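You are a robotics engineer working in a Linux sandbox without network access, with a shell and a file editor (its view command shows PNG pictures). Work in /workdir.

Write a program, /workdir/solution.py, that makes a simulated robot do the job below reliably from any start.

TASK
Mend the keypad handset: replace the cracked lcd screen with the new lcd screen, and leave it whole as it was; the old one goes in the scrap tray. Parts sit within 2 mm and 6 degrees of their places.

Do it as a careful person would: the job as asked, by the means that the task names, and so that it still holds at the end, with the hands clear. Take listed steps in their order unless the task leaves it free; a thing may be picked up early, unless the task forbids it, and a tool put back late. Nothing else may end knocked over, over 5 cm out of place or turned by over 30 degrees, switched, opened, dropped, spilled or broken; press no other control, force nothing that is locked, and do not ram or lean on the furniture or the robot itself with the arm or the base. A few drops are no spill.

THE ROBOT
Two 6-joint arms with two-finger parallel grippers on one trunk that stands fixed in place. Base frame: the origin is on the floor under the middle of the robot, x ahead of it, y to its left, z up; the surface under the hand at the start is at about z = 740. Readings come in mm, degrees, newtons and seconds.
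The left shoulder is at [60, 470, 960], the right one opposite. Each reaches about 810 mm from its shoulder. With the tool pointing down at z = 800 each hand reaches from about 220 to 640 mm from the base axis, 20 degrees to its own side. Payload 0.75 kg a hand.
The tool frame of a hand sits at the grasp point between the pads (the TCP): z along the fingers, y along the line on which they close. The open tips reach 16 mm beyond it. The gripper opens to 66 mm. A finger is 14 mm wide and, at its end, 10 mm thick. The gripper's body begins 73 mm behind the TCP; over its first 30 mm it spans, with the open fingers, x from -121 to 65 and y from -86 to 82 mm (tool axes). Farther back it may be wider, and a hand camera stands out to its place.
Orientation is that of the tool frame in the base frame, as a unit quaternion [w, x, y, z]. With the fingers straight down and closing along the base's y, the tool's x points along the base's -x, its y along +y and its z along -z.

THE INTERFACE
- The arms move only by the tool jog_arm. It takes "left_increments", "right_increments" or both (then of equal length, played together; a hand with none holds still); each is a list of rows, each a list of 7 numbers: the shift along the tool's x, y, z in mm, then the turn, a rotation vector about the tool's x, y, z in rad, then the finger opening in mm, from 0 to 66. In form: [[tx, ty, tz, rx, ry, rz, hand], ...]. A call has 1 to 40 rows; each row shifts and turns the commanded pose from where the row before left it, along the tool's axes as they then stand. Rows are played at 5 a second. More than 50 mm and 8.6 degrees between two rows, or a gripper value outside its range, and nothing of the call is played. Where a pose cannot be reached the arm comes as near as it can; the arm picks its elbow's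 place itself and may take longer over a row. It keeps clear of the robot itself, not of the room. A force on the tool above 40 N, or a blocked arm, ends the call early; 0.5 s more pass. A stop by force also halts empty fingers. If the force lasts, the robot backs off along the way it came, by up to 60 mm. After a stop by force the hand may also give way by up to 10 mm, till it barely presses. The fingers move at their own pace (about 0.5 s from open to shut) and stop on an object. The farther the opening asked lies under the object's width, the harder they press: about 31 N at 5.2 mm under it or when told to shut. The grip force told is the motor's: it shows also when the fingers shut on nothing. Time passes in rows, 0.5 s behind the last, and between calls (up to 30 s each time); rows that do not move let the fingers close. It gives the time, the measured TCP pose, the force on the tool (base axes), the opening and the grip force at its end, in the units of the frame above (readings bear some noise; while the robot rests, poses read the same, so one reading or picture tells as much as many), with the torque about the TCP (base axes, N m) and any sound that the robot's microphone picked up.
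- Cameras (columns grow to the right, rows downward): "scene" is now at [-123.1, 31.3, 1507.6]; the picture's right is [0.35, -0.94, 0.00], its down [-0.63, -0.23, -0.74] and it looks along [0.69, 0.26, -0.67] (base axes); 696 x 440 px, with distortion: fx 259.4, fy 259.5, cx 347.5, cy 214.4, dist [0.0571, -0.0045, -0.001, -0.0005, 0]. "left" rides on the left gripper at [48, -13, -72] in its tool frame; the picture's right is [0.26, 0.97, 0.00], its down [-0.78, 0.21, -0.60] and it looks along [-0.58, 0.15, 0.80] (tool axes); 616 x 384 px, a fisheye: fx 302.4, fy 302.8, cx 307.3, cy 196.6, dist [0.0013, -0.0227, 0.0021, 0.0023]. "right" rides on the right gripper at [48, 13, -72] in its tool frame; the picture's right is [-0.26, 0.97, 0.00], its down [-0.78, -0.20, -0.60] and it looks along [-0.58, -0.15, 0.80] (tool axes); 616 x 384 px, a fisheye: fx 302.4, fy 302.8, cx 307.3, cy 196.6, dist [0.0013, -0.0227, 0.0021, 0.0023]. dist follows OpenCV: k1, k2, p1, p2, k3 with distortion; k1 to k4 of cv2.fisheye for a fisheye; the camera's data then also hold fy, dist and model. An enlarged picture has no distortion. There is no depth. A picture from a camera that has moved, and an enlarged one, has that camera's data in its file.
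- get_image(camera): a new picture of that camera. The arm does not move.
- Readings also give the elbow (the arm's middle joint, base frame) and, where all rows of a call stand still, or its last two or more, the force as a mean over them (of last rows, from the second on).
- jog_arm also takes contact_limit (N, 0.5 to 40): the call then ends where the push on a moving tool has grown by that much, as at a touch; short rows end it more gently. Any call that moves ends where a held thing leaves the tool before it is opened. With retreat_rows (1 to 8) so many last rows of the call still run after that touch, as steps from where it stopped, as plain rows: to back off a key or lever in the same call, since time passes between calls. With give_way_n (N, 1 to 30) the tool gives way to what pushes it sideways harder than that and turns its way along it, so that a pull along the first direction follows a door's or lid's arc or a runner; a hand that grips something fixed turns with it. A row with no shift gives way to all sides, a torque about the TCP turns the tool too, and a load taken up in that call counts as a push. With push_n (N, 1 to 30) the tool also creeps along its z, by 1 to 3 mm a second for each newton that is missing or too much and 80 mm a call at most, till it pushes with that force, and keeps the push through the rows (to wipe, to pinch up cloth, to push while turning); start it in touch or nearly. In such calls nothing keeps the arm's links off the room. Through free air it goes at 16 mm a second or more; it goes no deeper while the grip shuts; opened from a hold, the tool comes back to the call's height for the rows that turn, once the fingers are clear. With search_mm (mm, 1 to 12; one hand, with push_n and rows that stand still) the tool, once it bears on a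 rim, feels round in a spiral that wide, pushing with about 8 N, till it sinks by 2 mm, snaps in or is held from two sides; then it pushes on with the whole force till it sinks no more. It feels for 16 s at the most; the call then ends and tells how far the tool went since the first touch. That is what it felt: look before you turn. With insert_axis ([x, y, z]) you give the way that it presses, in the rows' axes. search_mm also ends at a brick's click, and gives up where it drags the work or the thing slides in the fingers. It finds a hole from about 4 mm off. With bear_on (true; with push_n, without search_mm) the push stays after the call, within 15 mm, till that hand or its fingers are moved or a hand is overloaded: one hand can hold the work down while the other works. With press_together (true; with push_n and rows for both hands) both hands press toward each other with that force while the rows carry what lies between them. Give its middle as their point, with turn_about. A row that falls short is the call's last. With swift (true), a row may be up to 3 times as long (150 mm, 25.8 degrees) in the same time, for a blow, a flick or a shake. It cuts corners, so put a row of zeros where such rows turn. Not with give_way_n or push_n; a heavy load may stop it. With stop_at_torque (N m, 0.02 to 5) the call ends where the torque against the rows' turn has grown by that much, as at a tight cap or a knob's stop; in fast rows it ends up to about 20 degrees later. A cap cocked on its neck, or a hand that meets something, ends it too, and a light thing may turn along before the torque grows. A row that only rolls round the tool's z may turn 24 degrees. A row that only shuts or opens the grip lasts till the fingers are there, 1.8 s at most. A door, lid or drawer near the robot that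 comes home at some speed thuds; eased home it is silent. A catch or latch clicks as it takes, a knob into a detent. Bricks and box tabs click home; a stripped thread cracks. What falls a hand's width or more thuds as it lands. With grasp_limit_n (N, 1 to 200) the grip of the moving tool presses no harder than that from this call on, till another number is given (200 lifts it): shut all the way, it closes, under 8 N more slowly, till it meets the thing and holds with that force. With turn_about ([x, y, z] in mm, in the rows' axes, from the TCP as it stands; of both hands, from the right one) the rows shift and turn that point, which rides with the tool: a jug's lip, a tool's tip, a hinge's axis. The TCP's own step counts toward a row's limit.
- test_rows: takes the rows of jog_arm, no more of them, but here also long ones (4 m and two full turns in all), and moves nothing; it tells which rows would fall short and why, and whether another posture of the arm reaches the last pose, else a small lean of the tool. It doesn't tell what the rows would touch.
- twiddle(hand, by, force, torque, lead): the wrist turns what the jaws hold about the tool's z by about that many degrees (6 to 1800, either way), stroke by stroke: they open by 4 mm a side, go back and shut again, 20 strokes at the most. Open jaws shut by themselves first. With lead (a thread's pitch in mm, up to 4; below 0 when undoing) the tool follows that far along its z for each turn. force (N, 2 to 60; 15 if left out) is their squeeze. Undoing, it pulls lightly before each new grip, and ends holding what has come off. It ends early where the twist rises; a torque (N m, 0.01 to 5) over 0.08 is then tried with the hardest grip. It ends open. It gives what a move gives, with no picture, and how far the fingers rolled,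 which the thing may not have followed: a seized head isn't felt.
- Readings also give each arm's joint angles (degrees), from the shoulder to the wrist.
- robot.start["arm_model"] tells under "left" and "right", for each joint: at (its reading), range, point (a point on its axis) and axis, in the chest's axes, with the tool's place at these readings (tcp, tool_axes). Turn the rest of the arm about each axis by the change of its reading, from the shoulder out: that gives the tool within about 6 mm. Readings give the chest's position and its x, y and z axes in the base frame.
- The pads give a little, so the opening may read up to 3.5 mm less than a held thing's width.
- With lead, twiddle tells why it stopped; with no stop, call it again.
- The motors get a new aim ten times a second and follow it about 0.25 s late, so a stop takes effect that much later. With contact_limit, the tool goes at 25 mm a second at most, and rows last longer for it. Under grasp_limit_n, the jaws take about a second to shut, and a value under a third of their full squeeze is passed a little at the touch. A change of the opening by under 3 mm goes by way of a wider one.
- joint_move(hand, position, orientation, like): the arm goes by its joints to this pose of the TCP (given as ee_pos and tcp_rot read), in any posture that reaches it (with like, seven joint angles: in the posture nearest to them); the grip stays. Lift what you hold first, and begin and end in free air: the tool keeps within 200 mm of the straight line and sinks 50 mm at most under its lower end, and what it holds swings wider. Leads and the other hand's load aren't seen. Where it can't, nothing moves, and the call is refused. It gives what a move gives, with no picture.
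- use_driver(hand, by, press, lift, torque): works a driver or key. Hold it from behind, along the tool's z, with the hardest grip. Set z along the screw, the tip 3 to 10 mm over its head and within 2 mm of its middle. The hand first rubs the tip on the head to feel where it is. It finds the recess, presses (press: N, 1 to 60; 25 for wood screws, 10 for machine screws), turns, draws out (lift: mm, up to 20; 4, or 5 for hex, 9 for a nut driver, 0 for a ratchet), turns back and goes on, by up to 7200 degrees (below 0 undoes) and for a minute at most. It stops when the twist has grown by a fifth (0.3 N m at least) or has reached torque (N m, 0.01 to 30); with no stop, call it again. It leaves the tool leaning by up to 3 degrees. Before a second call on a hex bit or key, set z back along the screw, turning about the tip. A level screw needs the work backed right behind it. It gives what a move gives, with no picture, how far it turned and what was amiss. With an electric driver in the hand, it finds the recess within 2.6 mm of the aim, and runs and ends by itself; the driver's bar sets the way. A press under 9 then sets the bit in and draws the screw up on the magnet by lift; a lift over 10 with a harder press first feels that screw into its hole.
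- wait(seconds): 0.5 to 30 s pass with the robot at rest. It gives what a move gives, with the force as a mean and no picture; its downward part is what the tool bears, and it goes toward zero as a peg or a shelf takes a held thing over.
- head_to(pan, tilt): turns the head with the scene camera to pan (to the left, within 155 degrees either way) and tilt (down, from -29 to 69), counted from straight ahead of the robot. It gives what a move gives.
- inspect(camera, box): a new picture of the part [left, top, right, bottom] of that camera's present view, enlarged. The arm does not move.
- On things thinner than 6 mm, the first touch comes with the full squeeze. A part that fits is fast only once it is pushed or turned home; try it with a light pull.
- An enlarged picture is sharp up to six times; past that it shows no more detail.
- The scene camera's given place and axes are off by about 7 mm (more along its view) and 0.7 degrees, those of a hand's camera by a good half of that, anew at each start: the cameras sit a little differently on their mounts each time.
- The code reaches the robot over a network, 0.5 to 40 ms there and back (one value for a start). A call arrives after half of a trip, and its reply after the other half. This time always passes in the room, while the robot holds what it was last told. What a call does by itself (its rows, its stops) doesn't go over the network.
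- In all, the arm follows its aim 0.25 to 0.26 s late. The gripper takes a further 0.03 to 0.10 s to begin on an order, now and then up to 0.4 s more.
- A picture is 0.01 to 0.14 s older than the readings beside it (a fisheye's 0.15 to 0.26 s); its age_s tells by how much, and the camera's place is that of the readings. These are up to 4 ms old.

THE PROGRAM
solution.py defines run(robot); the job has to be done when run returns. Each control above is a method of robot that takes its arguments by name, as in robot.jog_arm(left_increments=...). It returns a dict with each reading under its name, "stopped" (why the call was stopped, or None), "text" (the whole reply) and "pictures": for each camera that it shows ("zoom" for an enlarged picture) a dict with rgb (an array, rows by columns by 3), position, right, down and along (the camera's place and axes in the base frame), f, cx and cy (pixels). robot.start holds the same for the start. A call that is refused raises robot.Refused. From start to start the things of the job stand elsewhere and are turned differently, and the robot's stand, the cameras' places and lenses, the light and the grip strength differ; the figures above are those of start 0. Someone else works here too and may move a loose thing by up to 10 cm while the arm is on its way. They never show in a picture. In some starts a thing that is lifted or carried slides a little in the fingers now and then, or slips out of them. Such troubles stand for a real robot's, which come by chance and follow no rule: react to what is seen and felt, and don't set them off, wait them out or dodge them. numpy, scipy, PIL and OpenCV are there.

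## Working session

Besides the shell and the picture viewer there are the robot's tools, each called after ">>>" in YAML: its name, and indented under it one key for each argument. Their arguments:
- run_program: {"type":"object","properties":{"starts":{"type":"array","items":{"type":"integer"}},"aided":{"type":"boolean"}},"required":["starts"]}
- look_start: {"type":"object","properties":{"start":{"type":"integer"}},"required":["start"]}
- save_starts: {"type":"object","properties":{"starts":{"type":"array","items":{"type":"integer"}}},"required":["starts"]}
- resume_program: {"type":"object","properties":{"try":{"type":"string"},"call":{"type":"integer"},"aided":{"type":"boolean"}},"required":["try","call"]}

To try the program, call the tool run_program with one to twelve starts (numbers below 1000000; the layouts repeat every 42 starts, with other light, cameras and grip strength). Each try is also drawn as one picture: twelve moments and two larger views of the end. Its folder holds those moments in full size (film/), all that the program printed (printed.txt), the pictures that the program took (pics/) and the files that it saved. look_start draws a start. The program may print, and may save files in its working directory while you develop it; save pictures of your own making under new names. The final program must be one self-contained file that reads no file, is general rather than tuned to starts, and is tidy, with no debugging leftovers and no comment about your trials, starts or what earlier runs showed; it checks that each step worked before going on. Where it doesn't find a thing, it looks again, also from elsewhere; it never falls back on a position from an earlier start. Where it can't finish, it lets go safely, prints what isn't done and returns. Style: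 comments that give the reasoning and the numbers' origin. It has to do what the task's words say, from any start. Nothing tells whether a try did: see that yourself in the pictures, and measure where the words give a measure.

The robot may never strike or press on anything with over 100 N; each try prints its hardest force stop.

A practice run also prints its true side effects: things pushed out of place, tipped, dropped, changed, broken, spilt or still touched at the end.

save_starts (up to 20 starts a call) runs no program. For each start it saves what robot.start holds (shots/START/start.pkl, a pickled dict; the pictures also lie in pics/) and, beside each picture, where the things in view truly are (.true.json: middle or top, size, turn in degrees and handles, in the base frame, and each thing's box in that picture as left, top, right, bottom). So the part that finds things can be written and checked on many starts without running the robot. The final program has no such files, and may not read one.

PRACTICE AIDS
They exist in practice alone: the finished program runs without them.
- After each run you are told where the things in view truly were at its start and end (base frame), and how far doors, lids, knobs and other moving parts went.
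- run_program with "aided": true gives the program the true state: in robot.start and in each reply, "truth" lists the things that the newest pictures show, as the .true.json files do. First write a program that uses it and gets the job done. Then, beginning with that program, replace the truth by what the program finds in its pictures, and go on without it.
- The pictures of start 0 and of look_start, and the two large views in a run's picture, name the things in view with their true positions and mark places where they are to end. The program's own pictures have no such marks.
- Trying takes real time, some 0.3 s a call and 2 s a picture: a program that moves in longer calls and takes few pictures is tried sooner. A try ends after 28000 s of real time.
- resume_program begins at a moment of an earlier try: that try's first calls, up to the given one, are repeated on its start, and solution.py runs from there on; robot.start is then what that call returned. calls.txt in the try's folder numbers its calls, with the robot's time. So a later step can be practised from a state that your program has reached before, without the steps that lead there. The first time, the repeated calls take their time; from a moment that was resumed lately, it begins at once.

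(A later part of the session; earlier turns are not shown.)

```bash
cd /workdir; sed -n 1,420p dev/job.py
```

```text
# ---------------------------------------------------------------- the job

class Job:
    def __init__(self, robot):
        self.robot = robot
        self.sounds = []
        self.left, self.right = Arm(robot, "left", self.sounds), Arm(robot, "right", self.sounds)
        self.arm = self.right
        self.scene = camera_pose(robot.start["pictures"]["scene"])
        self.scene_error = np.zeros(3)
        self.phone = Phone()
        self.board = Site("spare screen board", board_edges, (85, 65), 10,
                          [(0, 0, 85, 65, -5), (-45, 27, 16, 11, 3), (41, 27, 16, 11, 3), (2, -35, 44, 12, 3)])
        self.tray = Site("scrap tray", tray_edges, (40, 55), 4,
                         [(0, 0, 40, 55, 0), (38, 0, 2, 55, 18), (-38, 0, 2, 55, 18), (0, 53, 40, 2, 18),
                          (0, -53, 40, 2, 18)])
        front = Face(front_edges, front_signs, (-1, 1)), Face(front_back_edges, front_back_signs)
        bezel = Face(bezel_edges, bezel_signs, (-3.8, 3.8), True), Face(bezel_back_edges, bezel_back_signs, (), True)
        lcd = Face(lcd_edges, lcd_signs), Face(lcd_back_edges, lcd_back_signs, (), True)
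        self.front = Part("front", front, (57.9, 25.2), (-2, 5.8), FRONT_WINDOWS, pose(), pose(2, -37, 4.9), -3.5, 3.5)
        self.bezel = Part("bezel", bezel, (25.3, 20.3), (0, 5.1), [(-21.5, 21.5, 16.5, 1)],
                          pose(23.75), pose(40, 28, -5), 1.6, 3.8, 0.7)
        self.old = Part("cracked screen", lcd, (23, 18), (0, 4), [], pose(23.75), None, 0.6, 1.6)
        self.new = Part("new screen", lcd, (23, 18), (0, 4), [], pose(23.75), pose(-44, 28, 3), 0.6, 1.6, 0.3)
        self.sites = (self.phone, self.board, self.tray)
        self.parts = (self.front, self.bezel, self.old, self.new)
        self.stack = [self.new, self.bezel, self.front]
        self.plan = [(self.find, self.new), (self.park, self.front), (self.park, self.bezel), (self.scrap, self.old),
                     (self.seat, self.new), (self.seat, self.bezel), (self.seat, self.front)]

    # ---- what lies where

    @property
    def table(self):
        return self.phone.pose[2, 3] - self.phone.level

    def others(self, part):
        return [other for other in self.parts if other is not part and other is not self.arm.load]

    def ground(self, points, part, margin=0.0):
        """How high things reach under each point, or within margin mm of it, leaving that part out."""
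        heights = np.full(len(points), self.table)
        for thing in (*self.sites, *self.others(part)):
            local = apply(inv(thing.pose), points)
            for x, y, half_x, half_y, top in thing.blocks:
                over = np.all(np.abs(local[:, :2] - [x, y]) < np.add([half_x, half_y], margin), axis=1)
                heights[over] = np.maximum(heights, points[:, 2] - local[:, 2] + top)[over]
        return heights

    def sunk(self, part, T):
        """How far the part at T would be sunk into what is under it; below zero, it would hover."""
        points = part.underside(T, 3.0)
        return (self.ground(points, part) - points[:, 2]).max()

    def latches(self):
        """How many parts are latched, by the snaps and pops heard since the phone lay open."""
        count = 0
        for sound in self.sounds:
            count = count + 1 if sound == "snap" else max(count - 1, 0)
        return count

    def fast(self, part):
        """The screen has no latch, the bezel has the first and the front the second."""
        return self.latches() >= self.stack.index(part)

    # ---- getting about

    def stand_aside(self, arm):
        if arm.tips[2, 3] < TABLE + 150:
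            arm.move(raised(arm.tips, 60), step=15)
        aside = hand_pose(FINGER_SKEW, 300, 330 if arm is self.left else -330, TABLE + 240)
        with suppress(Trouble):
            arm.move(aside, step=40, free=False)
        arm.place(arm.joints_for(aside, arm.chain.at))

    def travel(self, target, grip=None):
        arm = self.arm
        way = gap(arm.tips, target)
        if norm(way[:2]) > 20 or norm(way[3:]) > 20:
            lowest = 0.0
            if arm.load:
                lowest = min(0, *(arm.load.underside(T @ arm.load.held)[:, 2].min() - T[2, 3]
                                  for T in (arm.tips, target)))
            height = max(target[2, 3], self.phone.pose[2, 3] + 22 - lowest)
            if arm.tips[2, 3] < height - 4:
                arm.move(raised(arm.tips, height - arm.tips[2, 3]), step=12)
            if height > target[2, 3] + 4:
                arm.move(raised(target, height - target[2, 3]), grip=grip)
        arm.move(target, grip=grip)

    def use(self, arm):
        """Hands the work over to that arm; the other one makes room."""
        if arm is not self.arm:
            self.stand_aside(self.arm)
            self.arm = arm
        if not arm.calibrated:
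            self.meet(self.phone if arm is self.right or arm.least_lean(self.phone.pose) < 30 else self.tray)

    # ---- looking with the scene camera

    def scene_view(self, spot, half_width):
        way = spot - self.scene[:3, 3]
        self.robot.head_to(pan=float(np.degrees(np.arctan2(way[1], way[0]))),
                           tilt=float(min(np.degrees(np.arctan2(-way[2], norm(way[:2]))), 68)))
        lens = self.robot.start["pictures"]["scene"]
        half = np.array([1, 0.72]) * lens["f"] * half_width / norm(way)
        middle = np.array([lens["cx"], lens["cy"]])
        picture = self.robot.inspect(camera="scene", box=[int(v) for v in (*(middle - half), *(middle + half))])
        picture = picture["pictures"]["zoom"]
        self.scene = moved(camera_pose(picture), self.scene_error)
        return prepare(picture)

    def spot(self, site, picture, x, y, radius):
        height = TABLE + site.level if site.pose is None else site.pose[2, 3]
        fit = site.find(picture, inv(self.scene) @ pose(x, y, height), radius, 90, 0.5, 0.3)
        note("spot", site, fit, picture, self.scene)
        if fit.share < 0.45 or fit.hits < 16:
            return False
        site.pose = levelled(self.scene @ fit.T)
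        return True

    def survey(self, *sites):
        self.stand_aside(self.arm)
        for y, half_width in [(-50, 560), (-250, 400), (150, 400), (-50, 700)]:
            picture = self.scene_view(np.array([450, y, TABLE]), half_width)
            sites = [site for site in sites if not self.spot(site, picture, 450, y, 380)]
            if not sites:
                return
        raise Trouble(f"the {sites[0].name} was not found")

    def look_again(self, site):
        other = self.board if site is self.phone else self.phone
        if self.arm is self.right:
            over = pose(*other.pose[:2, 3], self.phone.pose[2, 3] + 35)
            self.travel(over @ hand_pose(self.arm.least_lean(over)))
            if self.spot(site, self.scene_view(site.pose[:3, 3], 300), *site.pose[:2, 3], 150):
                return
        self.survey(site)

    # ---- looking with a hand's camera

    def view(self, points, solids=()):
        """A picture of the points, masked where the fingers or parts hide them."""
        arm, part = self.arm, self.arm.load
        if part:
            points = np.vstack([points, part.corners(arm.tips @ part.held, 4)])
        picture = arm.photo(points)
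        hidden = finger_solids(arm.opening, inv(arm.camera))
        if part:
            self.see_held(prepare(picture))
            hidden.append(part.solid(inv(arm.camera) @ part.held, 1.2))
        return prepare(picture, hidden + [other.solid(inv(arm.eye) @ other.pose, 3) for other in solids])

    def view_from_above(self, spot, radius, solids=()):
        """A picture from where the fingers hide little of what lies round the spot."""
        above = spot @ pose(-25, 0, 90)
        self.travel(above @ hand_pose(self.arm.least_lean(above)), 66)
        return self.view(apply(spot, list(product((-radius, radius), (-radius, radius), [0]))), solids)

    def see_held(self, picture):
        arm, part = self.arm, self.arm.load
        guess = inv(arm.camera) @ part.held
        fit = part.face.fit(picture, guess, [1.5, 0.5, 1.5, 3, 3, 2], 0.7)
        if fit.share < 0.88:
            fits = [part.face.fit(picture, guess @ pose(z=z, roll=roll), [1.5, 0.5, 1.5, 3, 3, 2], 1.5)
                    for z, roll in product((0, -2, -4), (0, 4, -4))]
            if max(other.share for other in [fit] + fits) < 0.75:
                fits += [part.face.find(picture, guess @ pose(z=-1.5, roll=roll, pitch=pitch), 12, 8, 3, 4, 2)
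                         for roll, pitch in [(0, 0), (5, 0), (-5, 0), (0, 8), (0, -8), (0, 16), (0, -16)]]
            fit = max([fit] + fits, key=lambda f: f.merit() - 2 * min(norm((inv(guess) @ f.T)[:2, 3]), 3))
        note("held", part, fit, picture, arm.camera, was=part.held)
        if fit.share < 0.45:
            raise Trouble(f"the {part.name} does not show between the fingers")
        part.held = arm.camera @ fit.T

    def see_site(self, site, picture, radius, height, tilt):
        """The site's pose in the camera's axes, or None."""
        guess = inv(self.arm.eye) @ levelled(site.pose)
        best = still = site.fit(picture, guess, [5, 5, height, tilt, tilt, 3], 8)
        for z in (0, -2 * height, 2 * height):
            best = max(best, site.find(picture, guess @ pose(z=z), radius, 15, height, tilt), key=Fit.merit)
            if best.signs or best.share > 0.8:
                break
        if not best.signs and best.spread[:2].max() > 3.0:
            best = still
        note("site", site, best, picture, self.arm.eye)
        return best.T if best.signs or best.hits >= 12 and best.share > 0.55 else None

    def accept(self, site, T):
        if site is self.phone:
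            self.arm.level_by(T)
        site.pose = self.arm.eye @ T

    def meet(self, site):
        """A hand's first look, from high above, which shows how the hand is tilted and shifted."""
        arm = self.arm
        for attempt in range(3):
            if not arm.calibrated:
                arm.calibrate()
            picture = self.view_from_above(levelled(site.pose) @ pose(-15 * attempt, 0, 20 * attempt), 110)
            T = self.see_site(site, picture, 80, 6, 3)
            if arm.calibrated and T is not None:
                arm.level_by(T)
                if arm is self.left:
                    arm.shift = arm.shift + gap(arm.eye @ T, site.pose)[:3].clip(-20, 20)
                site.pose = arm.eye @ T
                note("met", arm.side, arm.twist, arm.shift)
                return
            self.survey(site)
        arm.calibrated = False
        raise Trouble(f"the {arm.side} hand's camera does not find its fingers and the {site.name}")

    def visit(self, site, hand, grip=None, height=3.0, tilt=0.6):
        """Brings the tips to hand, a pose in the site's frame, and sees the site from there."""
        arm = self.arm
        for _ in range(6):
            self.travel(levelled(site.pose) @ hand, grip)
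            in_front = [self.front] if site is self.board and self.front.site is site else []
            picture = self.view(site.corners(site.pose, 15), in_front)
            T = self.see_site(site, picture, 35, height, tilt)
            if T is None:
                self.look_again(site)
                continue
            self.accept(site, T)
            if arm.off(site.pose @ hand) < 15:
                return picture
        raise Trouble(f"the hand's camera does not find the {site.name}")

    def glance(self):
        """A new picture of the phone after a short move, and its pose from that."""
        phone, arm = self.phone, self.arm
        picture = self.view(phone.corners(phone.pose))
        fit = phone.fit(picture, inv(arm.eye) @ phone.pose, [1, 1, 1, 0.3, 0.3, 0.3])
        note("glance", phone, fit, picture, arm.eye)
        T = fit.T if fit.signs else self.see_site(phone, picture, 20, 3.0, 0.6)
        if T is None:
            raise Trouble("the phone is no longer where it was")
        self.accept(phone, T)
        return picture

    def see_lying(self, part, radius, picture=None, doubt=False):
        """Tells whether the part lies within radius mm of where it should; in doubt, also which way round."""
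        eye = self.arm.eye
        picture = picture or self.view(part.corners(part.pose, radius))
        best = Fit(None, 0, 0, None)
        trials = [(z, 0, 0) for z in (0, -5, 5, -10, 10)] + [(0, 0, 12), (0, 0, -12), (0, 12, 0), (0, -12, 0)]
        for z, roll, pitch in trials:
            guess = inv(eye) @ raised(part.pose, z) @ pose(roll=roll, pitch=pitch)
            best = max(part.face.find(picture, guess, radius, radius, 3, 4, 3), best, key=Fit.merit)
            if best.share > 0.75 and best.merit() > 40:
                break
        if doubt and best.hits > 25:
            best = part.likeliest(picture, best)
        note("lying", part, best, picture, eye, site=self.phone)
        if best.share < 0.6 or best.merit() < 25:
            part.site, part.place, part.lost = None, part.pose, True
        else:
            part.face = best.face
            part.lies_at(eye @ best.T, part.site if norm(gap(part.pose, eye @ best.T)[:3]) < 20 else None)
        return not part.lost

    def seek(self, part, picture, eye, spot, radius, height):
        """Looks for a lost part within radius mm of the spot, at any turn, lying on or leaning against anything."""
        places = []
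        for level, face in product((2, 16, 32), part.faces):
            guess = inv(eye) @ pose(*spot[:2, 3], self.table + level - part.heights[0])
            places += [(face, T) for T in
                       search(picture, guess, face.model(guess), radius, 90 if face.symmetric else 180, 1.5, 6, 4)]
        best = Fit(pose(z=100), 0, 0, None)
        for tilt in (0, 14, 28):
            tilts = {(tilt, 0), (-tilt, 0), (0, tilt), (0, -tilt)}
            fits = [face.find(picture, T @ pose(roll=roll, pitch=pitch), 4 + tilt / 4, 8 + tilt / 3, height, 6, 1)
                    for (face, T), (roll, pitch) in product(places, tilts)]
            fits = [fit for fit in fits if fit.hits > 28 and abs(self.sunk(part, eye @ fit.T)) < 9]
            if fits:
                best = max(best, part.likeliest(picture, max(fits, key=Fit.score)), key=Fit.score)
            if best.merit() > 0.9 * best.shown:
                break
        if best.share < 0.65 or best.merit() < max(28, 0.8 * best.shown):
            note("seek", part, best, picture, eye, site=self.phone)
            return False
        note("found", part, best, picture, eye, site=self.phone)
        T = eye @ best.T
        if best.face.symmetric and T[:3, 0] @ part.pose[:3, 0] < 0:
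            T = T @ pose(yaw=180)
        part.face = best.face
        part.lies_at(T)
        return True

    def hunt(self, part):
        """Looks for a lost part with the hand's camera, and then farther afield with the scene camera."""
        others = [other for other in self.others(part) if other.site is not self.phone]
        spot = pose(*part.pose[:2, 3], self.table + 20)
        if part.hunts:
            spot = spot @ pose(yaw=140 * part.hunts) @ pose(70, yaw=-140 * part.hunts)
        part.hunts += 1
        if self.arm.least_lean(raised(spot, 90)) < 35:
            picture = self.view_from_above(spot, 90, others)
            if self.seek(part, picture, self.arm.eye, spot, 80, 5):
                return
        self.stand_aside(self.arm)
        for centre in (spot, self.phone.pose, self.board.pose, self.tray.pose):
            picture = self.scene_view(centre[:3, 3], 220)
            picture = prepare(picture, [other.solid(inv(self.scene) @ other.pose, 5) for other in others])
            if self.seek(part, picture, self.scene, centre, 150, 1):
                return
        raise Trouble(f"the {part.name} was not found")

    # ---- choosing a grasp

    def crowding(self, part, grasp):
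        """Raises the grasp till the open hand clears what lies round the part; returns a cost for that."""
        T = raised(part.pose, np.clip(self.sunk(part, part.pose), -8, 8))
        points = apply(T @ grasp.hand, hand_points(grasp.width + 7))
        dips = [(self.ground(points, part, margin) - points[:, 2]).max() for margin in (0, 2.5, 5)]
        lift = np.clip(dips[0] - 1.0, 0, 10)
        grasp.hand = raised(grasp.hand, lift)
        overlap = part.heights[1] - grasp.tip_heights().max()
        return 30 * max(3.0 - overlap, 0) + 100 * (overlap < 1.2) + (np.array(dips[1:]) - lift > 2.0) @ [20, 8]

    def grasps(self, part):
        """The ways to take the part as it lies, each with a cost, the handiest first."""
        favourite = self.left if part is self.old else self.right
        turns, offsets = [0], [0]
        if not part.site:
            turns, offsets = [0, 180] + [90, -90] * (part is not self.front), [0, 10, -10]
        options = []
        for turn in turns:
            slope = np.degrees(np.arcsin((part.pose @ pose(yaw=turn))[2, 1]))
            rolls = [-np.sign(slope) * roll for roll in (0, 4, 8, 12) if roll < max(abs(slope), 1)]
            for arm, offset, roll, lean in product((self.left, self.right), offsets, rolls, range(-28, 47, 2)):
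                grasp = Grasp(arm, part, lean, turn, offset, roll)
                cost = abs(lean - FINGER_SKEW) + abs(offset) + 2 * abs(roll) + 17 * (arm is not favourite)
                cost += 40 * part.misses.count(grasp.kind) - 8 * bool(part.grasp and part.grasp.kind == grasp.kind)
                options.append((cost, grasp))
        return sorted(options, key=lambda option: option[0])

    def choose(self, part, goal, only=None):
        """Picks the handiest grasp within reach; goal tells whether a grasp serves to put the part down."""
        if self.needs_turning(part):
            goal = self.serves_to_turn
        least, best = np.inf, None
        for cost, grasp in self.grasps(part):
            if cost >= least:
                break
            cost += 0 if part.site else self.crowding(part, grasp)
            if cost < least and grasp.arm.reaches(part.pose @ grasp.hand):
                grasp.direct = only in (None, grasp.arm) and goal(part, grasp)
                if cost + 60 * (not grasp.direct) < least:
                    least, best = cost + 60 * (not grasp.direct), grasp
        if best is None:
            raise Trouble(f"the {part.name} lies out of reach")
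        note("chose", best.arm.side, best.kind[1:], best.lean, to_vector(best.hand @ hand_pose(0))[2:4].round(1), best.direct, round(least))
        part.grasp = best

    def needs_turning(self, part):
        return part.flipped and part is not self.old

    def serves_to_turn(self, part, grasp):
        return grasp.lean <= -26 and grasp.behind >= 28

    def reaches_rest(self, part, grasp):
        return grasp.straight and grasp.arm.reaches(self.board.pose @ part.rest @ grasp.hand)

    def reaches_seat(self, part, grasp):
        return grasp.straight and grasp.arm.reaches(self.phone.pose @ part.seat @ grasp.hand)

    def reaches_tray(self, part, grasp):
        return self.over_tray(part, grasp.arm, inv(grasp.hand)) is not None

    # ---- taking and letting go

    def over(self, part):
        """The tips' pose above their place at the part, clear of all things."""
        hand = part.pose @ part.grasp.hand
        return raised(hand, max(30, self.phone.pose[2, 3] + 22 - hand[2, 3]))

    def locate(self, part, goal):
        """Chooses a grasp, brings the open hand over the part and sees it from there."""
        seen = False
        for look in range(8):
            if part.lost:
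                self.hunt(part)
            if look < 4 or not seen:
                self.choose(part, goal)
            if part.grasp.arm is not self.arm or not self.arm.calibrated:
                self.use(part.grasp.arm)
                self.choose(part, goal, self.arm)
                seen = False
                if part.grasp.arm is not self.arm:
                    continue
            way = gap(self.arm.tips, self.over(part))
            if seen and norm(way[:3]) < 15 and norm(way[3:]) < 12:
                return
            if part.site is self.phone:
                self.visit(self.phone, inv(self.phone.pose) @ self.over(part), part.grasp.width + 7)
                seen = True
            else:
                self.travel(self.over(part), part.grasp.width + 7)
                seen = self.see_lying(part, 30, doubt=not part.site)
        raise Trouble(f"the hand's camera does not find the {part.name}")

    def sight(self, part):
        """Sees the part anew from close by; returns how far the tips are from their place at it."""
        if part.site is self.phone:
            self.glance()
        elif not self.see_lying(part, 6):
            raise Trouble(f"the {part.name} is no longer where it was")
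        turn = part.grasp.hand[:3, 1]
        off = (inv(part.pose) @ self.arm.tips - part.grasp.hand)[:3, 3]
        return np.array([off @ np.cross(turn, [0, 0, 1]), off @ turn, off[2]])

    def come_down(self, part):
        """Brings the open fingers down on both sides of the part."""
        arm, hand = self.arm, part.grasp.hand
        clear = part.heights[1] + 2.5 - part.grasp.tip_heights().min()
        arm.move(part.pose @ raised(hand, clear + 15), step=8, rest=False)
        arm.land(part.pose @ raised(hand, clear + 2))
```

```bash
cd /workdir; sed -n 420,800p dev/job.py; cat dev/flip.py; cat dev/drop.py; cat dev/n.sh dev/s.sh
```

```text
        arm.land(part.pose @ raised(hand, clear + 2))
        self.sight(part)
        arm.land_within(part.pose @ raised(hand, clear), 1.2, 1.0, 4)
        sag, blocked = arm.sag.copy(), 0
        for attempt in range(12):
            arm.land(part.pose @ hand)
            off = self.sight(part)
            note("beside", off)
            allowed = np.array([1.2, 0.35, 0.5]) * (1 + attempt / 8)
            if not part.site:
                allowed += np.array([1.0, 0.3, 0.4]) * min(attempt + 1, 3)
            if np.all(np.abs(off) < np.minimum(allowed, [4, 2, 2])):
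                return
            if off[2] > 2.5:
                arm.sag, blocked = sag.copy(), blocked + 1
            if blocked == 2:
                break
        raise Trouble(f"the fingers do not get down beside the {part.name}")

    def learn_seat(self):
        """The bezel, before it first comes off, shows best where the parts belong."""
        picture, eye = self.glance(), self.arm.eye
        fit = self.bezel.face.find(picture, inv(eye) @ self.bezel.pose, 2, 2, 0.3, 0.3)
        off = to_vector(inv(self.bezel.pose) @ eye @ fit.T)
        note("lying", self.bezel, fit, picture, eye, site=self.phone)
        if fit.share > 0.7 and norm(off[:2]) < 1.8:
            for part in self.parts:
                part.seat = part.seat @ pose(*off[:2])
            self.bezel.place, self.old.place = self.bezel.seat, self.old.seat

    def grip(self, part):
        arm = self.arm
        part.misses.append(part.grasp.kind)
        self.come_down(part)
        if part is self.bezel and part.site is self.old.site is self.phone:
            self.learn_seat()
        before = arm.tips
        arm.close()
        note("gripped", gap(before, arm.tips), arm.opening)
        play = to_vector(inv(part.pose @ part.grasp.hand) @ arm.tips) * [1, 0, 1, 0, 1, 0]
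        part.held = inv(part.grasp.hand @ from_vector(play))
        part.lies_at(part.pose)
        if not arm.holds(part.grasp.width):
            raise Trouble(f"the fingers did not get hold of the {part.name}")
        arm.load, part.misses, part.hunts = part, [], 0
        self.phone.closed = False

    def lift(self):
        arm, target = self.arm, self.arm.tips
        arm.move(raised(target, 10), step=1.5, free=False, rest=False)
        arm.move(raised(target, 22), step=6)

    def fetch(self, part, goal, there):
        """Takes the part so that it can be brought to its goal, unless it turns out to be there."""
        for _ in range(8):
            if not self.arm.load:
                self.locate(part, goal)
                if there(part):
                    return False
                if len(part.misses) > 2 and not part.site:
                    self.drag(part)
                    continue
                self.grip(part)
                self.lift()
            if not part.grasp.direct:
                self.set_aside(part)
            elif self.needs_turning(part):
                self.turn_over(part)
            else:
                return True
        raise Trouble(f"no grasp was found that gets the {part.name} to its place")

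    def let_go(self):
        arm, part = self.arm, self.arm.load
        part.lies_at(arm.tips @ part.held)
        arm.load = None
        arm.set_grip(part.grasp.width + 6)
        arm.move(raised(arm.tips, 10), step=2.5)
        arm.move(raised(arm.tips, 20), step=8)

    def hanging(self, part, hand, held, spot):
        """The hand shifted so that the held part hangs over the spot, its lowest corner at the spot's height."""
        points = part.underside(hand @ held)
        return moved(hand, spot - [*points[:, :2].mean(axis=0), points[:, 2].min()])

    def hand_for(self, part, T):
        """The tips' pose that has the held part at T, or, if it has tipped in the fingers, hanging just over T."""
        if part.tipped() < 10:
            return T @ part.cant() @ inv(part.held)
        return self.hanging(part, T @ part.grasp.hand, part.held, apply(T, [0, 0, part.heights[0]]))

    def set_down(self, target):
        arm = self.arm
        arm.move(raised(target, 26), step=8, rest=False)
        arm.land_within(raised(target, 14), 1.5, 1.0, 3)
        arm.land(target, free=False)
        note("set down", gap(target, arm.tips))
        self.let_go()

    def free_spots(self, part, room, near):
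        """Spots of the table with room mm free all round, those near that pose and the robot first."""
        phone = levelled(self.phone.pose)
        xs, ys = np.arange(room - 145, 175 - room, 20), np.arange(room - 420, 420 - room, 20)
        spots = apply(phone, list(product(xs, ys, [-self.phone.level])))
        spots = spots[self.ground(spots, part, room) < self.table + 1]
        return sorted(spots, key=lambda spot: norm(spot - near[:3, 3]) + 0.5 * spot[0])

    def set_aside(self, part):
        """Lays the held part on a free spot, as straight as the arm can, or else back where it came from."""
        best = 90 if self.needs_turning(part) else 0
        yaws = sorted(range(-165, 181, 15), key=lambda yaw: abs(abs(yaw) - best))
        spots = self.free_spots(part, norm(part.half) + 14, (self.tray if part is self.old else self.phone).pose)
        places = (pose(*spot, yaw=yaw_of(self.phone.pose) + yaw) @ pose(z=1 - part.heights[0])
                  for yaw, spot in product(yaws, spots))
        T = next((T for T in places if self.arm.reaches(self.hand_for(part, T))), raised(part.pose, 1))
        note("set aside", to_vector(inv(self.phone.pose) @ T))
        self.travel(raised(self.hand_for(part, T), 30))
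        try:
            self.view(part.corners(T))
        except Trouble:
            if not self.arm.holds(part.grasp.width):
                raise
        self.set_down(self.hand_for(part, T))

    def drag(self, part):
        """Sets the shut fingers lightly on a part that is hemmed in, or into its window, and draws it into the open."""
        arm, points = self.arm, part.underside(part.pose)
        way = min((50 * pose(yaw=yaw)[:3, 0] for yaw in range(0, 360, 15)),
                  key=lambda way: sum(self.ground(points + share * way, part, 8).sum() for share in (0.2, 0.5, 1)))
        start = arm.outward(part.pose @ pose(z=part.heights[0] + 1))
        start = start @ hand_pose(arm.least_lean(moved(start, way)) + 4)
        end = moved(start, way)
        end[2, 3] = min(end[2, 3], self.ground(end[None, :3, 3], part, 10)[0] + 1.5)
        note("drag", way)
        self.travel(raised(start, 35), 0)
        arm.land_within(raised(start, 14), 2.0, 1.5, 3)
        arm.land(start, free=False)
        part.lies_at(moved(part.pose, gap(start, end)[:3]))
        part.misses, part.lost = [], True
        arm.move(end, step=4, free=False)
        arm.move(raised(arm.tips, 30), step=8, free=False)

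    def tipping_poses(self, part):
        """Poses of the hand, its fingers nearly level, that stand the held part on its end, and the ways back."""
        arm, length = self.arm, 2 * part.half[0]
        spots = self.free_spots(part, length / 2 + 20, arm.tips)
        for lean, spot, yaw in product((78, 70), spots, sorted(range(-100, 101, 20), key=abs)):
            behind = pose(yaw=yaw)[:3, 0] * -length
            hand = self.hanging(part, pose(yaw=yaw) @ hand_pose(lean), part.held, spot - behind / 2 + [0, 0, 4])
            points = np.vstack([apply(moved(hand, share * behind), hand_points(66)) for share in (0, 0.6)])
            lift = max((self.ground(points, part, 20) - points[:, 2]).max() + 10, 0)
            if lift < 32 and points[:, 0].min() > BODY and np.abs(points[:, 1] - self.phone.pose[1, 3]).max() < 430:
                hand, back = raised(hand, lift), moved(hand, 0.6 * behind + [0, 0, lift])
                if all(arm.reaches(T, 10) for T in (hand, back, raised(back, 50), raised(hand, 45))):
                    yield hand, back

    def turn_over(self, part):
        """Stands the held part on its end, a little past upright, and lets it topple onto its other face."""
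        arm = self.arm
        poses = list(islice(self.tipping_poses(part), 1 + 7 * part.turns))
        if not poses:
            raise Trouble(f"there is no room to turn the {part.name} over")
        hand, back = poses[-1]
        part.turns += 1
        note("turn over", to_vector(inv(self.phone.pose) @ hand @ hand_pose(-78)))
        self.travel(raised(hand, 45))
        arm.land_within(raised(hand, 14), 3.0, 1.5, 3)
        arm.land(hand, free=False)
        part.lies_at(pose(*((hand + back) / 2)[:2, 3], self.table))
        part.face, part.lost, arm.load = part.faces[not part.flipped], True, None
        arm.set_grip(66)
        arm.move(back, step=8)
        arm.move(raised(back, 50), step=12)

    # ---- the steps

    def out_of_the_way(self, part):
        points = part.underside(part.pose)
        apart = norm(points - self.new.pose[:3, 3], axis=1).min() > 50
        return apart and points[:, 2].max() < self.phone.pose[2, 3] - 12

    def park(self, part):
        if not self.fetch(part, self.reaches_rest, self.out_of_the_way):
            return
        self.visit(self.board, pose(*part.rest[:2, 3], 42) @ inv(part.held), height=0.5)
        self.set_down(self.hand_for(part, levelled(self.board.pose) @ raised(part.rest, 0.5)))
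        if not self.see_lying(part, 12):
            raise Trouble(f"the {part.name} does not show where it was put down")
        off = to_vector(inv(self.board.pose @ part.rest) @ part.pose)
        note("parked", off)
        if norm(off[:2]) < 7 and norm(off[3:]) < 7:
            part.lies_at(part.pose, self.board)

    def in_tray(self, part):
        corners = part.corners(inv(self.tray.pose) @ part.pose)
        note("in tray", to_vector(inv(self.tray.pose) @ part.pose))
        return np.all(np.abs(corners[:, :2]) < np.add(self.tray.half, 3)) and corners[:, 2].min() < 10

    def over_tray(self, part, arm, held):
        """The hand's pose, in the tray's frame, from which the held part has least far to fall."""
        tray = levelled(self.tray.pose)
        outward = arm.outward(tray)
        nearer = -12 * np.sign(tray[:3, 1] @ outward[:3, 0])
        for (y, drop), lean in product([(0, 3)] + [(nearer, drop) for drop in (3, 10, 17, 25)], range(10, 50, 2)):
            hand = self.hanging(part, outward @ hand_pose(lean), held, apply(tray, [0, y, drop]))
            if apply(hand, [61, 0, -88])[2] > self.phone.pose[2, 3] + 18 and arm.reaches(hand):
                return inv(tray) @ hand
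        return None

    def scrap(self, part):
        tray = self.tray
        self.sounds.clear()
        if not self.fetch(part, self.reaches_tray, self.in_tray):
            return
        for look in (True, False):
            hand = self.over_tray(part, self.arm, part.held)
            if hand is None:
                part.grasp.direct = False
                raise Trouble("the scrap tray is out of reach")
            if look:
                self.visit(tray, raised(hand, 58 - hand[2, 3]), height=4, tilt=1.5)
        self.set_down(levelled(tray.pose) @ hand)
        part.lies_at(pose(*part.pose[:2, 3], tray.pose[2, 3], yaw=yaw_of(part.pose)))
        picture = self.visit(tray, raised(hand, 58 - hand[2, 3]), height=4, tilt=1.5)
        if not self.see_lying(part, 30, picture) or not self.in_tray(part):
            raise Trouble(f"the {part.name} does not show in the tray")

    def seat_pose(self, part):
        return self.hand_for(part, self.phone.pose @ part.seat)

    def lower(self, part):
        """Brings the held part down till it has just entered its seat, or bears lightly on the seat's rim."""
        arm = self.arm
        arm.land_within(raised(self.seat_pose(part), part.rim + 2.5), 0.9, 1.0, 3)
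        self.glance()
        if part.well_held():
            error = arm.land(raised(self.seat_pose(part), part.rim - 1.2), free=False)
            note("down", error, arm.force)

    def press_home(self, part):
        """Works the held part into its seat; tells whether it has got as far as this grasp can take it."""
        arm = self.arm
        for pushes in range(6):
            self.glance()
            if part is self.front and not self.fast(self.bezel):
                self.undo(part, "the bezel has come loose under the front")
            at = to_vector(inv(self.seat_pose(part) @ part.held) @ arm.tips @ part.held)
            note("at", at, part.tip_height().round(1), "r%.1f" % to_vector(part.grasp.hand @ part.held)[3])
            off = norm(at[:2])
            if at[2] < 1.0 and off < 1.3 and self.fast(part):
                return True
            tips_bear = part.depth > 0 and at[2] + part.cant()[2, 3] + part.tip_height() < 1.4
            if tips_bear and off < 0.7 and (self.fast(part) or pushes > 2):
                return True
            if off > 2.5 or norm(at[3:5]) > 1.8 or pushes == 5 or not part.well_held():
                return False
            shift = gap(arm.tips, self.seat_pose(part))[:2]
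            if at[2] > 1.3 and off < 0.8:
                arm.stir(shift, 1.5)
                note("stirred", arm.force)
            else:
                arm.nudge(shift, 1.0 + 0.6 * pushes)
                note("nudged", arm.force)
            arm.ease()

    def in_seat(self, part):
        """Whether the part shows in its seat, which it counts as lying in from then on."""
        far = norm(gap(part.pose, self.phone.pose @ part.seat)[:3]) > 8
        if far or part.flipped or not self.see_lying(part, 6, self.glance()):
            return False
        off = to_vector(inv(self.phone.pose @ part.seat) @ part.pose)
        seated = norm(off[:2]) < 1.5 and off[2] < 0.9 and norm(off[3:5]) < 1.5 and abs(off[5]) < 3
        part.lies_at(*((self.phone.pose @ part.seat, self.phone) if seated else (part.pose, None)))
        return seated

    def undo(self, part, why):
        """Plans to lay the part down again and to see to the one under it first."""
        under = self.stack[:self.stack.index(part)][-1:]
        self.plan[:0] = [(self.park, part)] + [(self.seat, other) for other in under]
        raise Trouble(why)

    def seat(self, part):
        phone = self.phone
        carried = self.fetch(part, self.reaches_seat, self.in_seat)
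        if carried:
            self.visit(phone, raised(part.seat, 24) @ inv(part.held))
            if part.well_held():
                self.arm.land(raised(self.seat_pose(part), part.rim + 6))
        elif self.fast(part):
            return
        else:
            self.grip(part)
        for attempt in range(8):
            if not part.well_held():
                self.set_down(self.hand_for(part, raised(phone.pose @ part.seat, part.rim)))
                raise Trouble(f"the {part.name} has slid in the fingers")
            if carried or attempt:
                self.lower(part)
            if self.press_home(part):
                break
        else:
            self.undo(part, f"the {part.name} does not go into its seat")
        self.let_go()
        phone.closed = part is self.front
        if not self.in_seat(part) or not self.fast(part):
            raise Trouble(f"the {part.name} is not fast in its seat")

    def find(self, part):
        right, phone, board = self.right, self.phone, self.board
        self.stand_aside(self.left)
        self.survey(*self.sites)
        for other in (self.front, self.bezel, self.old):
            other.lies_at(phone.pose @ other.seat, phone)
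        part.lies_at(board.pose @ part.rest, board)
        spotted = phone.pose
        self.use(right)
        lean = right.least_lean(phone.pose @ part.seat)
        picture = self.visit(phone, hand_pose(lean, 0, 0, 32), 60)
        phone.learn_signs(picture, inv(right.eye) @ phone.pose)
        error = (phone.pose[:3, 3] - spotted[:3, 3]).clip(-20, 20)
        self.scene_error += error
        for site in (board, self.tray):
            site.pose = moved(site.pose, error)
        note("lean", lean, right.twist, self.scene_error)
        self.locate(part, self.reaches_seat)
        if part.site:
            board.pose, part.place = levelled(part.pose) @ inv(part.rest), part.rest

    def recover(self, afresh=False):
        arm, part = self.arm, self.arm.load
        if part and not arm.holds(part.grasp.width):
            part.lies_at(arm.tips @ part.held)
            part.lost, arm.load = True, None
        with suppress(Trouble):
            if not arm.load:
                arm.send([raised(arm.command, 3)] * 2, min(arm.opening + 8, 66))
            arm.send([raised(arm.command, height) for height in (8, 20, 30, 30)])
        arm.place(arm.q)
        if afresh:
            self.stand_aside(arm)
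            if arm.load:
                arm.load.grasp.direct = False

    def mend(self):
        troubles = running = 0
        while self.plan:
            step, part = self.plan[0]
            note("=====", step.__name__, part.name)
            try:
                if running:
                    self.recover(afresh=running % 4 == 0)
                step(part)
                self.plan.pop(0)
                running = 0
            except (Trouble, self.robot.Refused) as trouble:
                note("TROUBLE", trouble)
                troubles, running = troubles + 1, running + 1
                if troubles > 30 or running > 14:
                    raise

    def withdraw(self):
        """Lays down what is still held and takes the hand away."""
        for attempt in range(3):
            with suppress(Trouble):
                if self.arm.load:
                    self.recover(afresh=attempt > 0)
                if self.arm.load:
                    self.set_aside(self.arm.load)
        self.stand_aside(self.arm)


def run(robot):
    job = Job(robot)
    for stage in (job.mend, job.withdraw):
        try:
            stage()
        except Exception as trouble:
            note(traceback.format_exc() if not isinstance(trouble, Trouble) else "")
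            print(f"Stopped, because {trouble}.")
    for step, part in job.plan:
        print(f"Not done: {step.__name__} the {part.name}.")


# ---- dev: parts are turned over or dragged on purpose, and the job has to go on from there
_park, _seat = Job.park, Job.seat
def _upset(job, part):
    if getattr(part, 'upset', False): return
    old = Job.needs_turning
    Job.needs_turning = lambda s, p: p is part
    t = Job.turn_over
    def once(s, p):
        t(s, p); part.upset = True; raise StopIteration
    Job.turn_over = once
    try:
        if not job.arm.load and part.site:
            Job.needs_turning = old
            job.fetch(part, lambda p, g: True, lambda p: False); job.set_aside(part)
            Job.needs_turning = lambda s, p: p is part
            job.locate(part, job.reaches_seat); job.drag(part)
        job.fetch(part, None, lambda p: False)
    except StopIteration: pass
    finally: Job.turn_over, Job.needs_turning = t, old
def seat(job, part):
    if part.name in UPSET: _upset(job, part); note('UPSET', part.name)
    _seat(job, part)
Job.seat = seat
UPSET = ('new screen', 'bezel', 'front')


# ---- dev: the fingers are opened on the way, to practise the recovery from drops
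_dr = {'n': 0, 'left': None}
_lift = Job.lift
def lift(job):
    _lift(job)
    rng = _dr.setdefault('rng', np.random.default_rng(int(abs(job.robot.start['right_ee_pos'][0])*1000) + SEED))
    name = job.arm.load.name
    count = _dr.setdefault(name, [0]); step = job.plan[0][0].__name__
    first = not _dr.get((name, step)); _dr[name, step] = True
    _dr['left'] = None
    if first and rng.random() < CHANCE[name]:
        goal = {'park': job.board.pose @ job.arm.load.rest if job.arm.load.rest is not None else None, 'scrap': job.tray.pose, 'seat': job.phone.pose @ job.arm.load.seat}[step]
        _dr['left'] = norm(goal[:2, 3] - job.arm.tips[:2, 3]) * min(rng.uniform(0.05, 1.15), 0.93)
Job.lift = lift
_send = Arm.send
def send(arm, aims, grip=None, **options):
    if arm.load and _dr['left'] is not None:
        at = arm.command
        for k, aim in enumerate(aims):
            _dr['left'] -= norm((aim - at)[:2, 3]); at = aim
            if _dr['left'] < 0:
                _dr['left'] = None
                rows, tool = [], arm.command @ inv(TIP)
                for j, a in enumerate(aims[:k+3]):
                    v = to_vector(inv(tool) @ a @ inv(TIP)); s = max(1, norm(v[:3])/49, norm(v[3:])/8.4); v = v/s
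                    shift, turn = np.round(v[:3], 1), np.round(np.radians(v[3:]), 3)
                    tool = tool @ from_vector(np.r_[shift, np.degrees(turn)])
                    rows.append([*shift.tolist(), *turn.tolist(), 0.0 if j < k else float(min(66, arm.load.grasp.width + 6))])
                arm.command = tool @ TIP
                arm.read(arm.robot.jog_arm(**{arm.side + '_increments': rows[:40]}))
                note('DROP', arm.load.name)
                _send(arm, [arm.command]*4, 0)
                raise Trouble('drop (injected)')
    return _send(arm, aims, grip, **options)
Arm.send = send
SEED = 1
CHANCE = {'front': 0.5, 'bezel': 0.8, 'cracked screen': 0.8, 'new screen': 0.9}
#!/bin/bash
# n.sh run [pattern to drop]
cat /workdir/runs/$1/notes.txt | grep -E "^[0-9]|Error|Trouble:" | grep -Ev "${2:-glance|held|visit|spot}" | cut -c1-120 | sed 's/  */ /g; s/\([[ -]\)0\./\1./g'
#!/bin/bash
# s.sh run : short story of a run
/workdir/dev/n.sh $1 "spot|glance| land |held |site |chose|calibrated|lying|in tray|over tray|set down|parked|lean|meet" | sed -E 's/\[([^ ]+ [^ ]+ [^ ]+) [^]]*\]/[\1]/; s/\] \[.*/]/' | awk '/beside/{n++;last=$3" "$4" "$5;next} {if(n){printf " %dx%s",n,last;n=0} if($2=="=====") printf "\n%s %s %s:",$1,$3,$4; else {$1=""; sub(/>> heard: /,""); sub(/stirred.*/,"S"); sub(/nudged.*/,"N"); printf "%s",$0}} END{print ""}' | cut -c1-${2:-900}
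```

```bash
cd /workdir; for s in 99 101 96 100; do echo "=== $s"; grep -nE "TROUBLE|>> .*(stopped|reach)|drag|turn over|UPSET|found" runs/044_start$s/notes.txt | cut -d: -f2- | cut -c1-170; done
```

```text
=== 99
62      >> stopped in row 8 (right hand): the held thing left the tool; the commanded pose is now the measured one
62   TROUBLE the right arm was stopped: stopped in row 8 (right hand): the held thing left the tool; the commanded pose is now the measured one
68 k18 found bezel 55/55+34 [42.47 -90.09 -31.16 -0.01 0.50 -16.62]
127   drag [-43.30 25.00 0.00]
136 k33 found new screen 55/61+6 [-79.47 -91.94 -30.11 3.33 -0.08 -0.87]
152   turn over [114.28 -81.55 27.00 0.00 -0.00 103.53]
160   UPSET new screen
162 k39 found new screen(BACK) 52/52+0 [123.19 -109.52 -29.51 0.15 -0.11 2.70]
174   turn over [-85.85 -81.01 28.86 -7.23 5.69 103.34]
195   TROUBLE the new screen was not found
198   UPSET new screen
211   TROUBLE the new screen was not found
214   UPSET new screen
227   TROUBLE the new screen was not found
230   UPSET new screen
243   TROUBLE the new screen was not found
248   UPSET new screen
261   TROUBLE the new screen was not found
264   UPSET new screen
277   TROUBLE the new screen was not found
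280   UPSET new screen
293   TROUBLE the new screen was not found
296   UPSET new screen
309   TROUBLE the new screen was not found
314   UPSET new screen
327   TROUBLE the new screen was not found
330   UPSET new screen
332 k88 found new screen(BACK) 30/36+0 [-73.03 -37.50 2.35 -5.23 6.81 -88.54]
348   TROUBLE the fingers do not get down beside the new screen
351   UPSET new screen
367   TROUBLE the fingers did not get hold of the new screen
370   UPSET new screen
402   TROUBLE the new screen is no longer where it was
408   UPSET new screen
421   TROUBLE the new screen was not found
424   UPSET new screen
437   TROUBLE the new screen was not found
440   UPSET new screen
442 k119 found new screen(BACK) 32/40+0 [-75.70 -29.64 9.47 19.45 17.10 88.78]
463   TROUBLE the new screen was not found
=== 101
112      >> stopped in row 5 (right hand): the held thing left the tool; the commanded pose is now the measured one
112   TROUBLE the right arm was stopped: stopped in row 5 (right hand): the held thing left the tool; the commanded pose is now the measured one
118 k30 found new screen 46/46+6 [-80.60 -130.66 -18.11 17.93 -3.55 -21.58]
132   turn over [-85.76 -291.12 21.37 0.00 -0.00 19.92]
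134      >> right hand out of reach, approached as far as the arm can: row 9 (row 9: the arm can't take that pose from this posture; short by 4.0 mm and 2.0 degrees)
134   TROUBLE the right arm was stopped: out of reach
136   turn over [-99.03 -394.01 23.29 -0.00 -0.00 -80.08]
142   UPSET new screen
145 k35 found new screen(BACK) 52/52+0 [-126.44 -386.46 -29.74 0.56 -0.16 1.15]
159   turn over [-7.05 -291.58 21.37 0.00 -0.00 19.92]
161      >> right hand out of reach, approached as far as the arm can: row 11 (row 11: the arm can't take that pose from this posture; short by 6.0 mm and 6.0 degrees)
161   TROUBLE the right arm was stopped: out of reach
163   UPSET new screen
163   turn over [45.93 -390.78 27.64 -0.00 -0.00 -60.08]
172 k39 found new screen 61/61+6 [16.73 -389.84 -29.20 0.44 -0.45 -3.01]
233   drag [50.00 0.00 0.00]
238      >> stopped in row 11 (right hand): the force on the tool passed its limit at 41 N (the readings are from after the stop); the commanded pose is now the measured 
238   TROUBLE the right arm was stopped: stopped in row 11 (right hand): the force on the tool passed its limit at 41 N (the readings are from after the stop); the comman
243 k56 found bezel 55/55+33 [-91.73 -284.82 -29.00 0.53 0.11 -3.62]
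256   turn over [-84.00 -288.91 21.37 0.00 -0.00 20.25]
258      >> right hand out of reach, approached as far as the arm can: row 18 (row 18: joint 6 at its end (1 is at the shoulder); short by 2.0 mm and 5.0 degrees)
258   TROUBLE the right arm was stopped: out of reach
260   turn over [-24.00 -288.91 21.37 0.00 -0.00 20.25]
261      >> right hand out of reach, approached as far as the arm can: row 3 (row 3: joint 6 at its end (1 is at the shoulder); short by 11.0 mm and 2.0 degrees)
261   TROUBLE the right arm was stopped: out of reach
263   turn over [23.28 -391.17 28.32 -0.00 -0.00 -79.75]
264      >> right hand out of reach, approached as far as the arm can: row 7 (row 7: joint 4, 6 at its end (1 is at the shoulder); short by 2.0 mm and 3.0 degrees)
264   TROUBLE the right arm was stopped: out of reach
267      >> right hand out of reach, approached as far as the arm can: row 2 (row 2: joint 4, 6 at its end (1 is at the shoulder); short by 17.0 mm and 4.0 degrees)
268      >> right hand out of reach, approached as far as the arm can: row 5 (row 5: joint 4 at its end (1 is at the shoulder); short by 6.0 mm and 4.0 degrees)
268   TROUBLE the right arm was stopped: out of reach
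271      >> right hand out of reach, approached as far as the arm can: row 3 (row 3: joint 4 at its end (1 is at the shoulder); short by 6.0 mm and 4.0 degrees)
271   TROUBLE the right arm was stopped: out of reach
274      >> right hand out of reach, approached as far as the arm can: row 3 (row 3: joint 4 at its end (1 is at the shoulder); short by 7.0 mm and 4.0 degrees)
274   TROUBLE the right arm was stopped: out of reach
277      >> right hand out of reach, approached as far as the arm can: row 3 (row 3: joint 4 at its end (1 is at the shoulder); short by 15.0 mm and 6.0 degrees)
277   TROUBLE the right arm was stopped: out of reach
281      >> right hand out of reach, approached as far as the arm can: row 4 (row 4: joint 4 at its end (1 is at the shoulder); short by 24.0 mm and 7.0 degrees)
281   TROUBLE the right arm was stopped: out of reach
284      >> right hand out of reach, approached as far as the arm can: row 3 (row 3: joint 4 at its end (1 is at the shoulder); short by 12.0 mm and 4.0 degrees)
284   TROUBLE the right arm was stopped: out of reach
287      >> right hand out of reach, approached as far as the arm can: row 3 (row 3: joint 4 at its end (1 is at the shoulder); short by 13.0 mm and 4.0 degrees)
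287   TROUBLE the right arm was stopped: out of reach
290      >> right hand out of reach, approached as far as the arm can: row 3 (row 3: joint 4 at its end (1 is at the shoulder); short by 12.0 mm and 4.0 degrees)
290   TROUBLE the right arm was stopped: out of reach
294      >> right hand out of reach, approached as far as the arm can: row 4 (row 4: joint 4 at its end (1 is at the shoulder); short by 24.0 mm and 7.0 degrees)
294   TROUBLE the right arm was stopped: out of reach
297      >> right hand out of reach, approached as far as the arm can: row 3 (row 3: joint 4 at its end (1 is at the shoulder); short by 12.0 mm and 4.0 degrees)
297   TROUBLE the right arm was stopped: out of reach
300      >> right hand out of reach, approached as far as the arm can: row 3 (row 3: joint 4 at its end (1 is at the shoulder); short by 12.0 mm and 4.0 degrees)
300   TROUBLE the right arm was stopped: out of reach
303      >> right hand out of reach, approached as far as the arm can: row 4 (row 4: joint 4 at its end (1 is at the shoulder); short by 23.0 mm and 6.0 degrees)
304      >> stopped in row 4 (right hand): the held thing left the tool; the commanded pose is now the measured one
=== 96
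60      >> stopped in row 8 (right hand): the held thing left the tool; the commanded pose is now the measured one
60   TROUBLE the right arm was stopped: stopped in row 8 (right hand): the held thing left the tool; the commanded pose is now the measured one
66 k17 found bezel 59/67+18 [24.21 -1.29 1.12 0.29 -0.13 -0.37]
105      >> stopped in row 14 (right hand): the held thing left the tool; the commanded pose is now the measured one
105   TROUBLE the right arm was stopped: stopped in row 14 (right hand): the held thing left the tool; the commanded pose is now the measured one
113 k27 found cracked screen 61/61+6 [10.58 180.10 -28.22 0.18 0.84 77.39]
160   drag [50.00 0.00 0.00]
169 k39 found new screen 71/71+6 [-20.77 -89.00 -30.76 0.18 -0.30 0.51]
181   turn over [52.79 -290.58 26.58 0.00 -0.00 23.45]
183      >> right hand out of reach, approached as far as the arm can: row 12 (row 12: the arm can't take that pose from this posture; short by 4.0 mm and 2.0 degrees)
183   TROUBLE the right arm was stopped: out of reach
185   turn over [-100.16 259.02 21.37 0.00 -0.00 83.45]
191   UPSET new screen
196 k43 found new screen(BACK) 52/52+0 [-96.76 227.39 -28.37 0.17 0.39 -68.51]
212   turn over [9.68 374.07 21.37 0.00 -0.00 43.45]
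223 k48 found new screen 61/61+6 [-18.00 343.70 -25.68 -2.90 1.73 34.29]
287      >> stopped in row 7 (right hand): the held thing left the tool; the commanded pose is now the measured one
287   TROUBLE the right arm was stopped: stopped in row 7 (right hand): the held thing left the tool; the commanded pose is now the measured one
292 k63 found bezel 55/55+33 [38.63 -153.83 -26.24 -0.21 0.02 17.39]
306   turn over [136.28 -287.75 26.67 0.00 -0.00 23.51]
308      >> right hand out of reach, approached as far as the arm can: row 16 (row 16: joint 4 at its end (1 is at the shoulder); short by 4.0 mm and 3.0 degrees)
308   TROUBLE the right arm was stopped: out of reach
310   turn over [70.30 -309.80 28.23 3.94 7.34 -56.39]
316   UPSET bezel
318 k68 found bezel 55/55+17 [119.27 -329.63 -34.81 -8.96 1.61 -78.82]
387   drag [50.00 0.00 0.00]
396 k88 found front 94/108+23 [61.06 -340.08 -28.29 0.36 0.89 -0.03]
411   turn over [62.29 -386.45 34.41 0.00 -0.00 -56.47]
418   UPSET front
420 k93 found front(BACK) 97/124+24 [44.44 -352.03 -31.20 -2.61 -2.51 114.66]
432   turn over [46.84 -395.50 34.24 -0.00 -0.00 -96.47]
442 k97 found front 92/97+27 [47.02 -357.25 -28.76 -0.99 1.18 79.06]
=== 100
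60      >> stopped in row 13 (right hand): the held thing left the tool; the commanded pose is now the measured one
60   TROUBLE the right arm was stopped: stopped in row 13 (right hand): the held thing left the tool; the commanded pose is now the measured one
66 k17 found bezel 54/67+8 [-16.34 -164.06 -11.05 -0.92 2.74 -12.69]
103      >> stopped in row 6 (left hand): the held thing left the tool; the commanded pose is now the measured one
103   TROUBLE the left arm was stopped: stopped in row 6 (left hand): the held thing left the tool; the commanded pose is now the measured one
109 k29 found cracked screen 61/61+6 [-44.10 174.63 -27.25 -0.37 -0.43 -36.25]
132      >> stopped in row 12 (right hand): the held thing left the tool; the commanded pose is now the measured one
132   TROUBLE the right arm was stopped: stopped in row 12 (right hand): the held thing left the tool; the commanded pose is now the measured one
138 k36 found new screen 71/71+6 [67.37 -180.33 -35.42 -1.10 0.87 -1.61]
174   turn over [74.97 -161.82 21.37 0.00 -0.00 101.27]
181   UPSET new screen
184 k44 found new screen(BACK) 52/52+0 [123.46 -188.09 -34.43 -1.55 0.37 -21.07]
198   turn over [100.32 -121.89 26.65 0.00 -0.00 81.27]
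210 k49 found new screen 56/61+6 [121.17 -157.57 -34.10 1.52 4.04 153.51]
260   TROUBLE the new screen has slid in the fingers
263   UPSET new screen
311   turn over [103.02 -156.87 26.94 -0.00 -0.00 81.33]
319   UPSET bezel
322 k72 found bezel(BACK) 83/95+9 [123.08 -215.82 -33.44 -1.32 1.77 50.11]
339      >> stopped in row 8 (right hand): the held thing left the tool; the commanded pose is now the measured one
339   TROUBLE the right arm was stopped: stopped in row 8 (right hand): the held thing left the tool; the commanded pose is now the measured one
342   UPSET bezel
345 k77 found bezel(BACK) 86/86+5 [80.73 -194.75 -33.33 -1.51 -0.40 -90.42]
361   turn over [103.03 -96.76 26.85 -0.00 -0.00 81.33]
370 k83 found bezel 55/55+38 [131.02 -140.98 -33.45 -1.49 0.31 -50.43]
438   TROUBLE the bezel is not fast in its seat
441   UPSET bezel
493   drag [50.00 0.00 0.00]
497      >> stopped in row 11 (right hand): the force on the tool passed its limit at 40 N (the readings are from after the stop); the commanded pose is now the measured 
497   TROUBLE the right arm was stopped: stopped in row 11 (right hand): the force on the tool passed its limit at 40 N (the readings are from after the stop); the comman
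513   turn over [-39.57 -387.38 34.80 -0.00 -0.00 -58.70]
521   UPSET front
523 k113 found front(BACK) 101/124+18 [-65.93 -369.59 -30.12 2.14 2.32 114.30]
539   turn over [20.39 -387.31 34.85 -0.00 -0.00 -58.70]
550 k119 found front 79/97+22 [-9.86 -370.08 -31.14 0.40 1.80 117.03]
```

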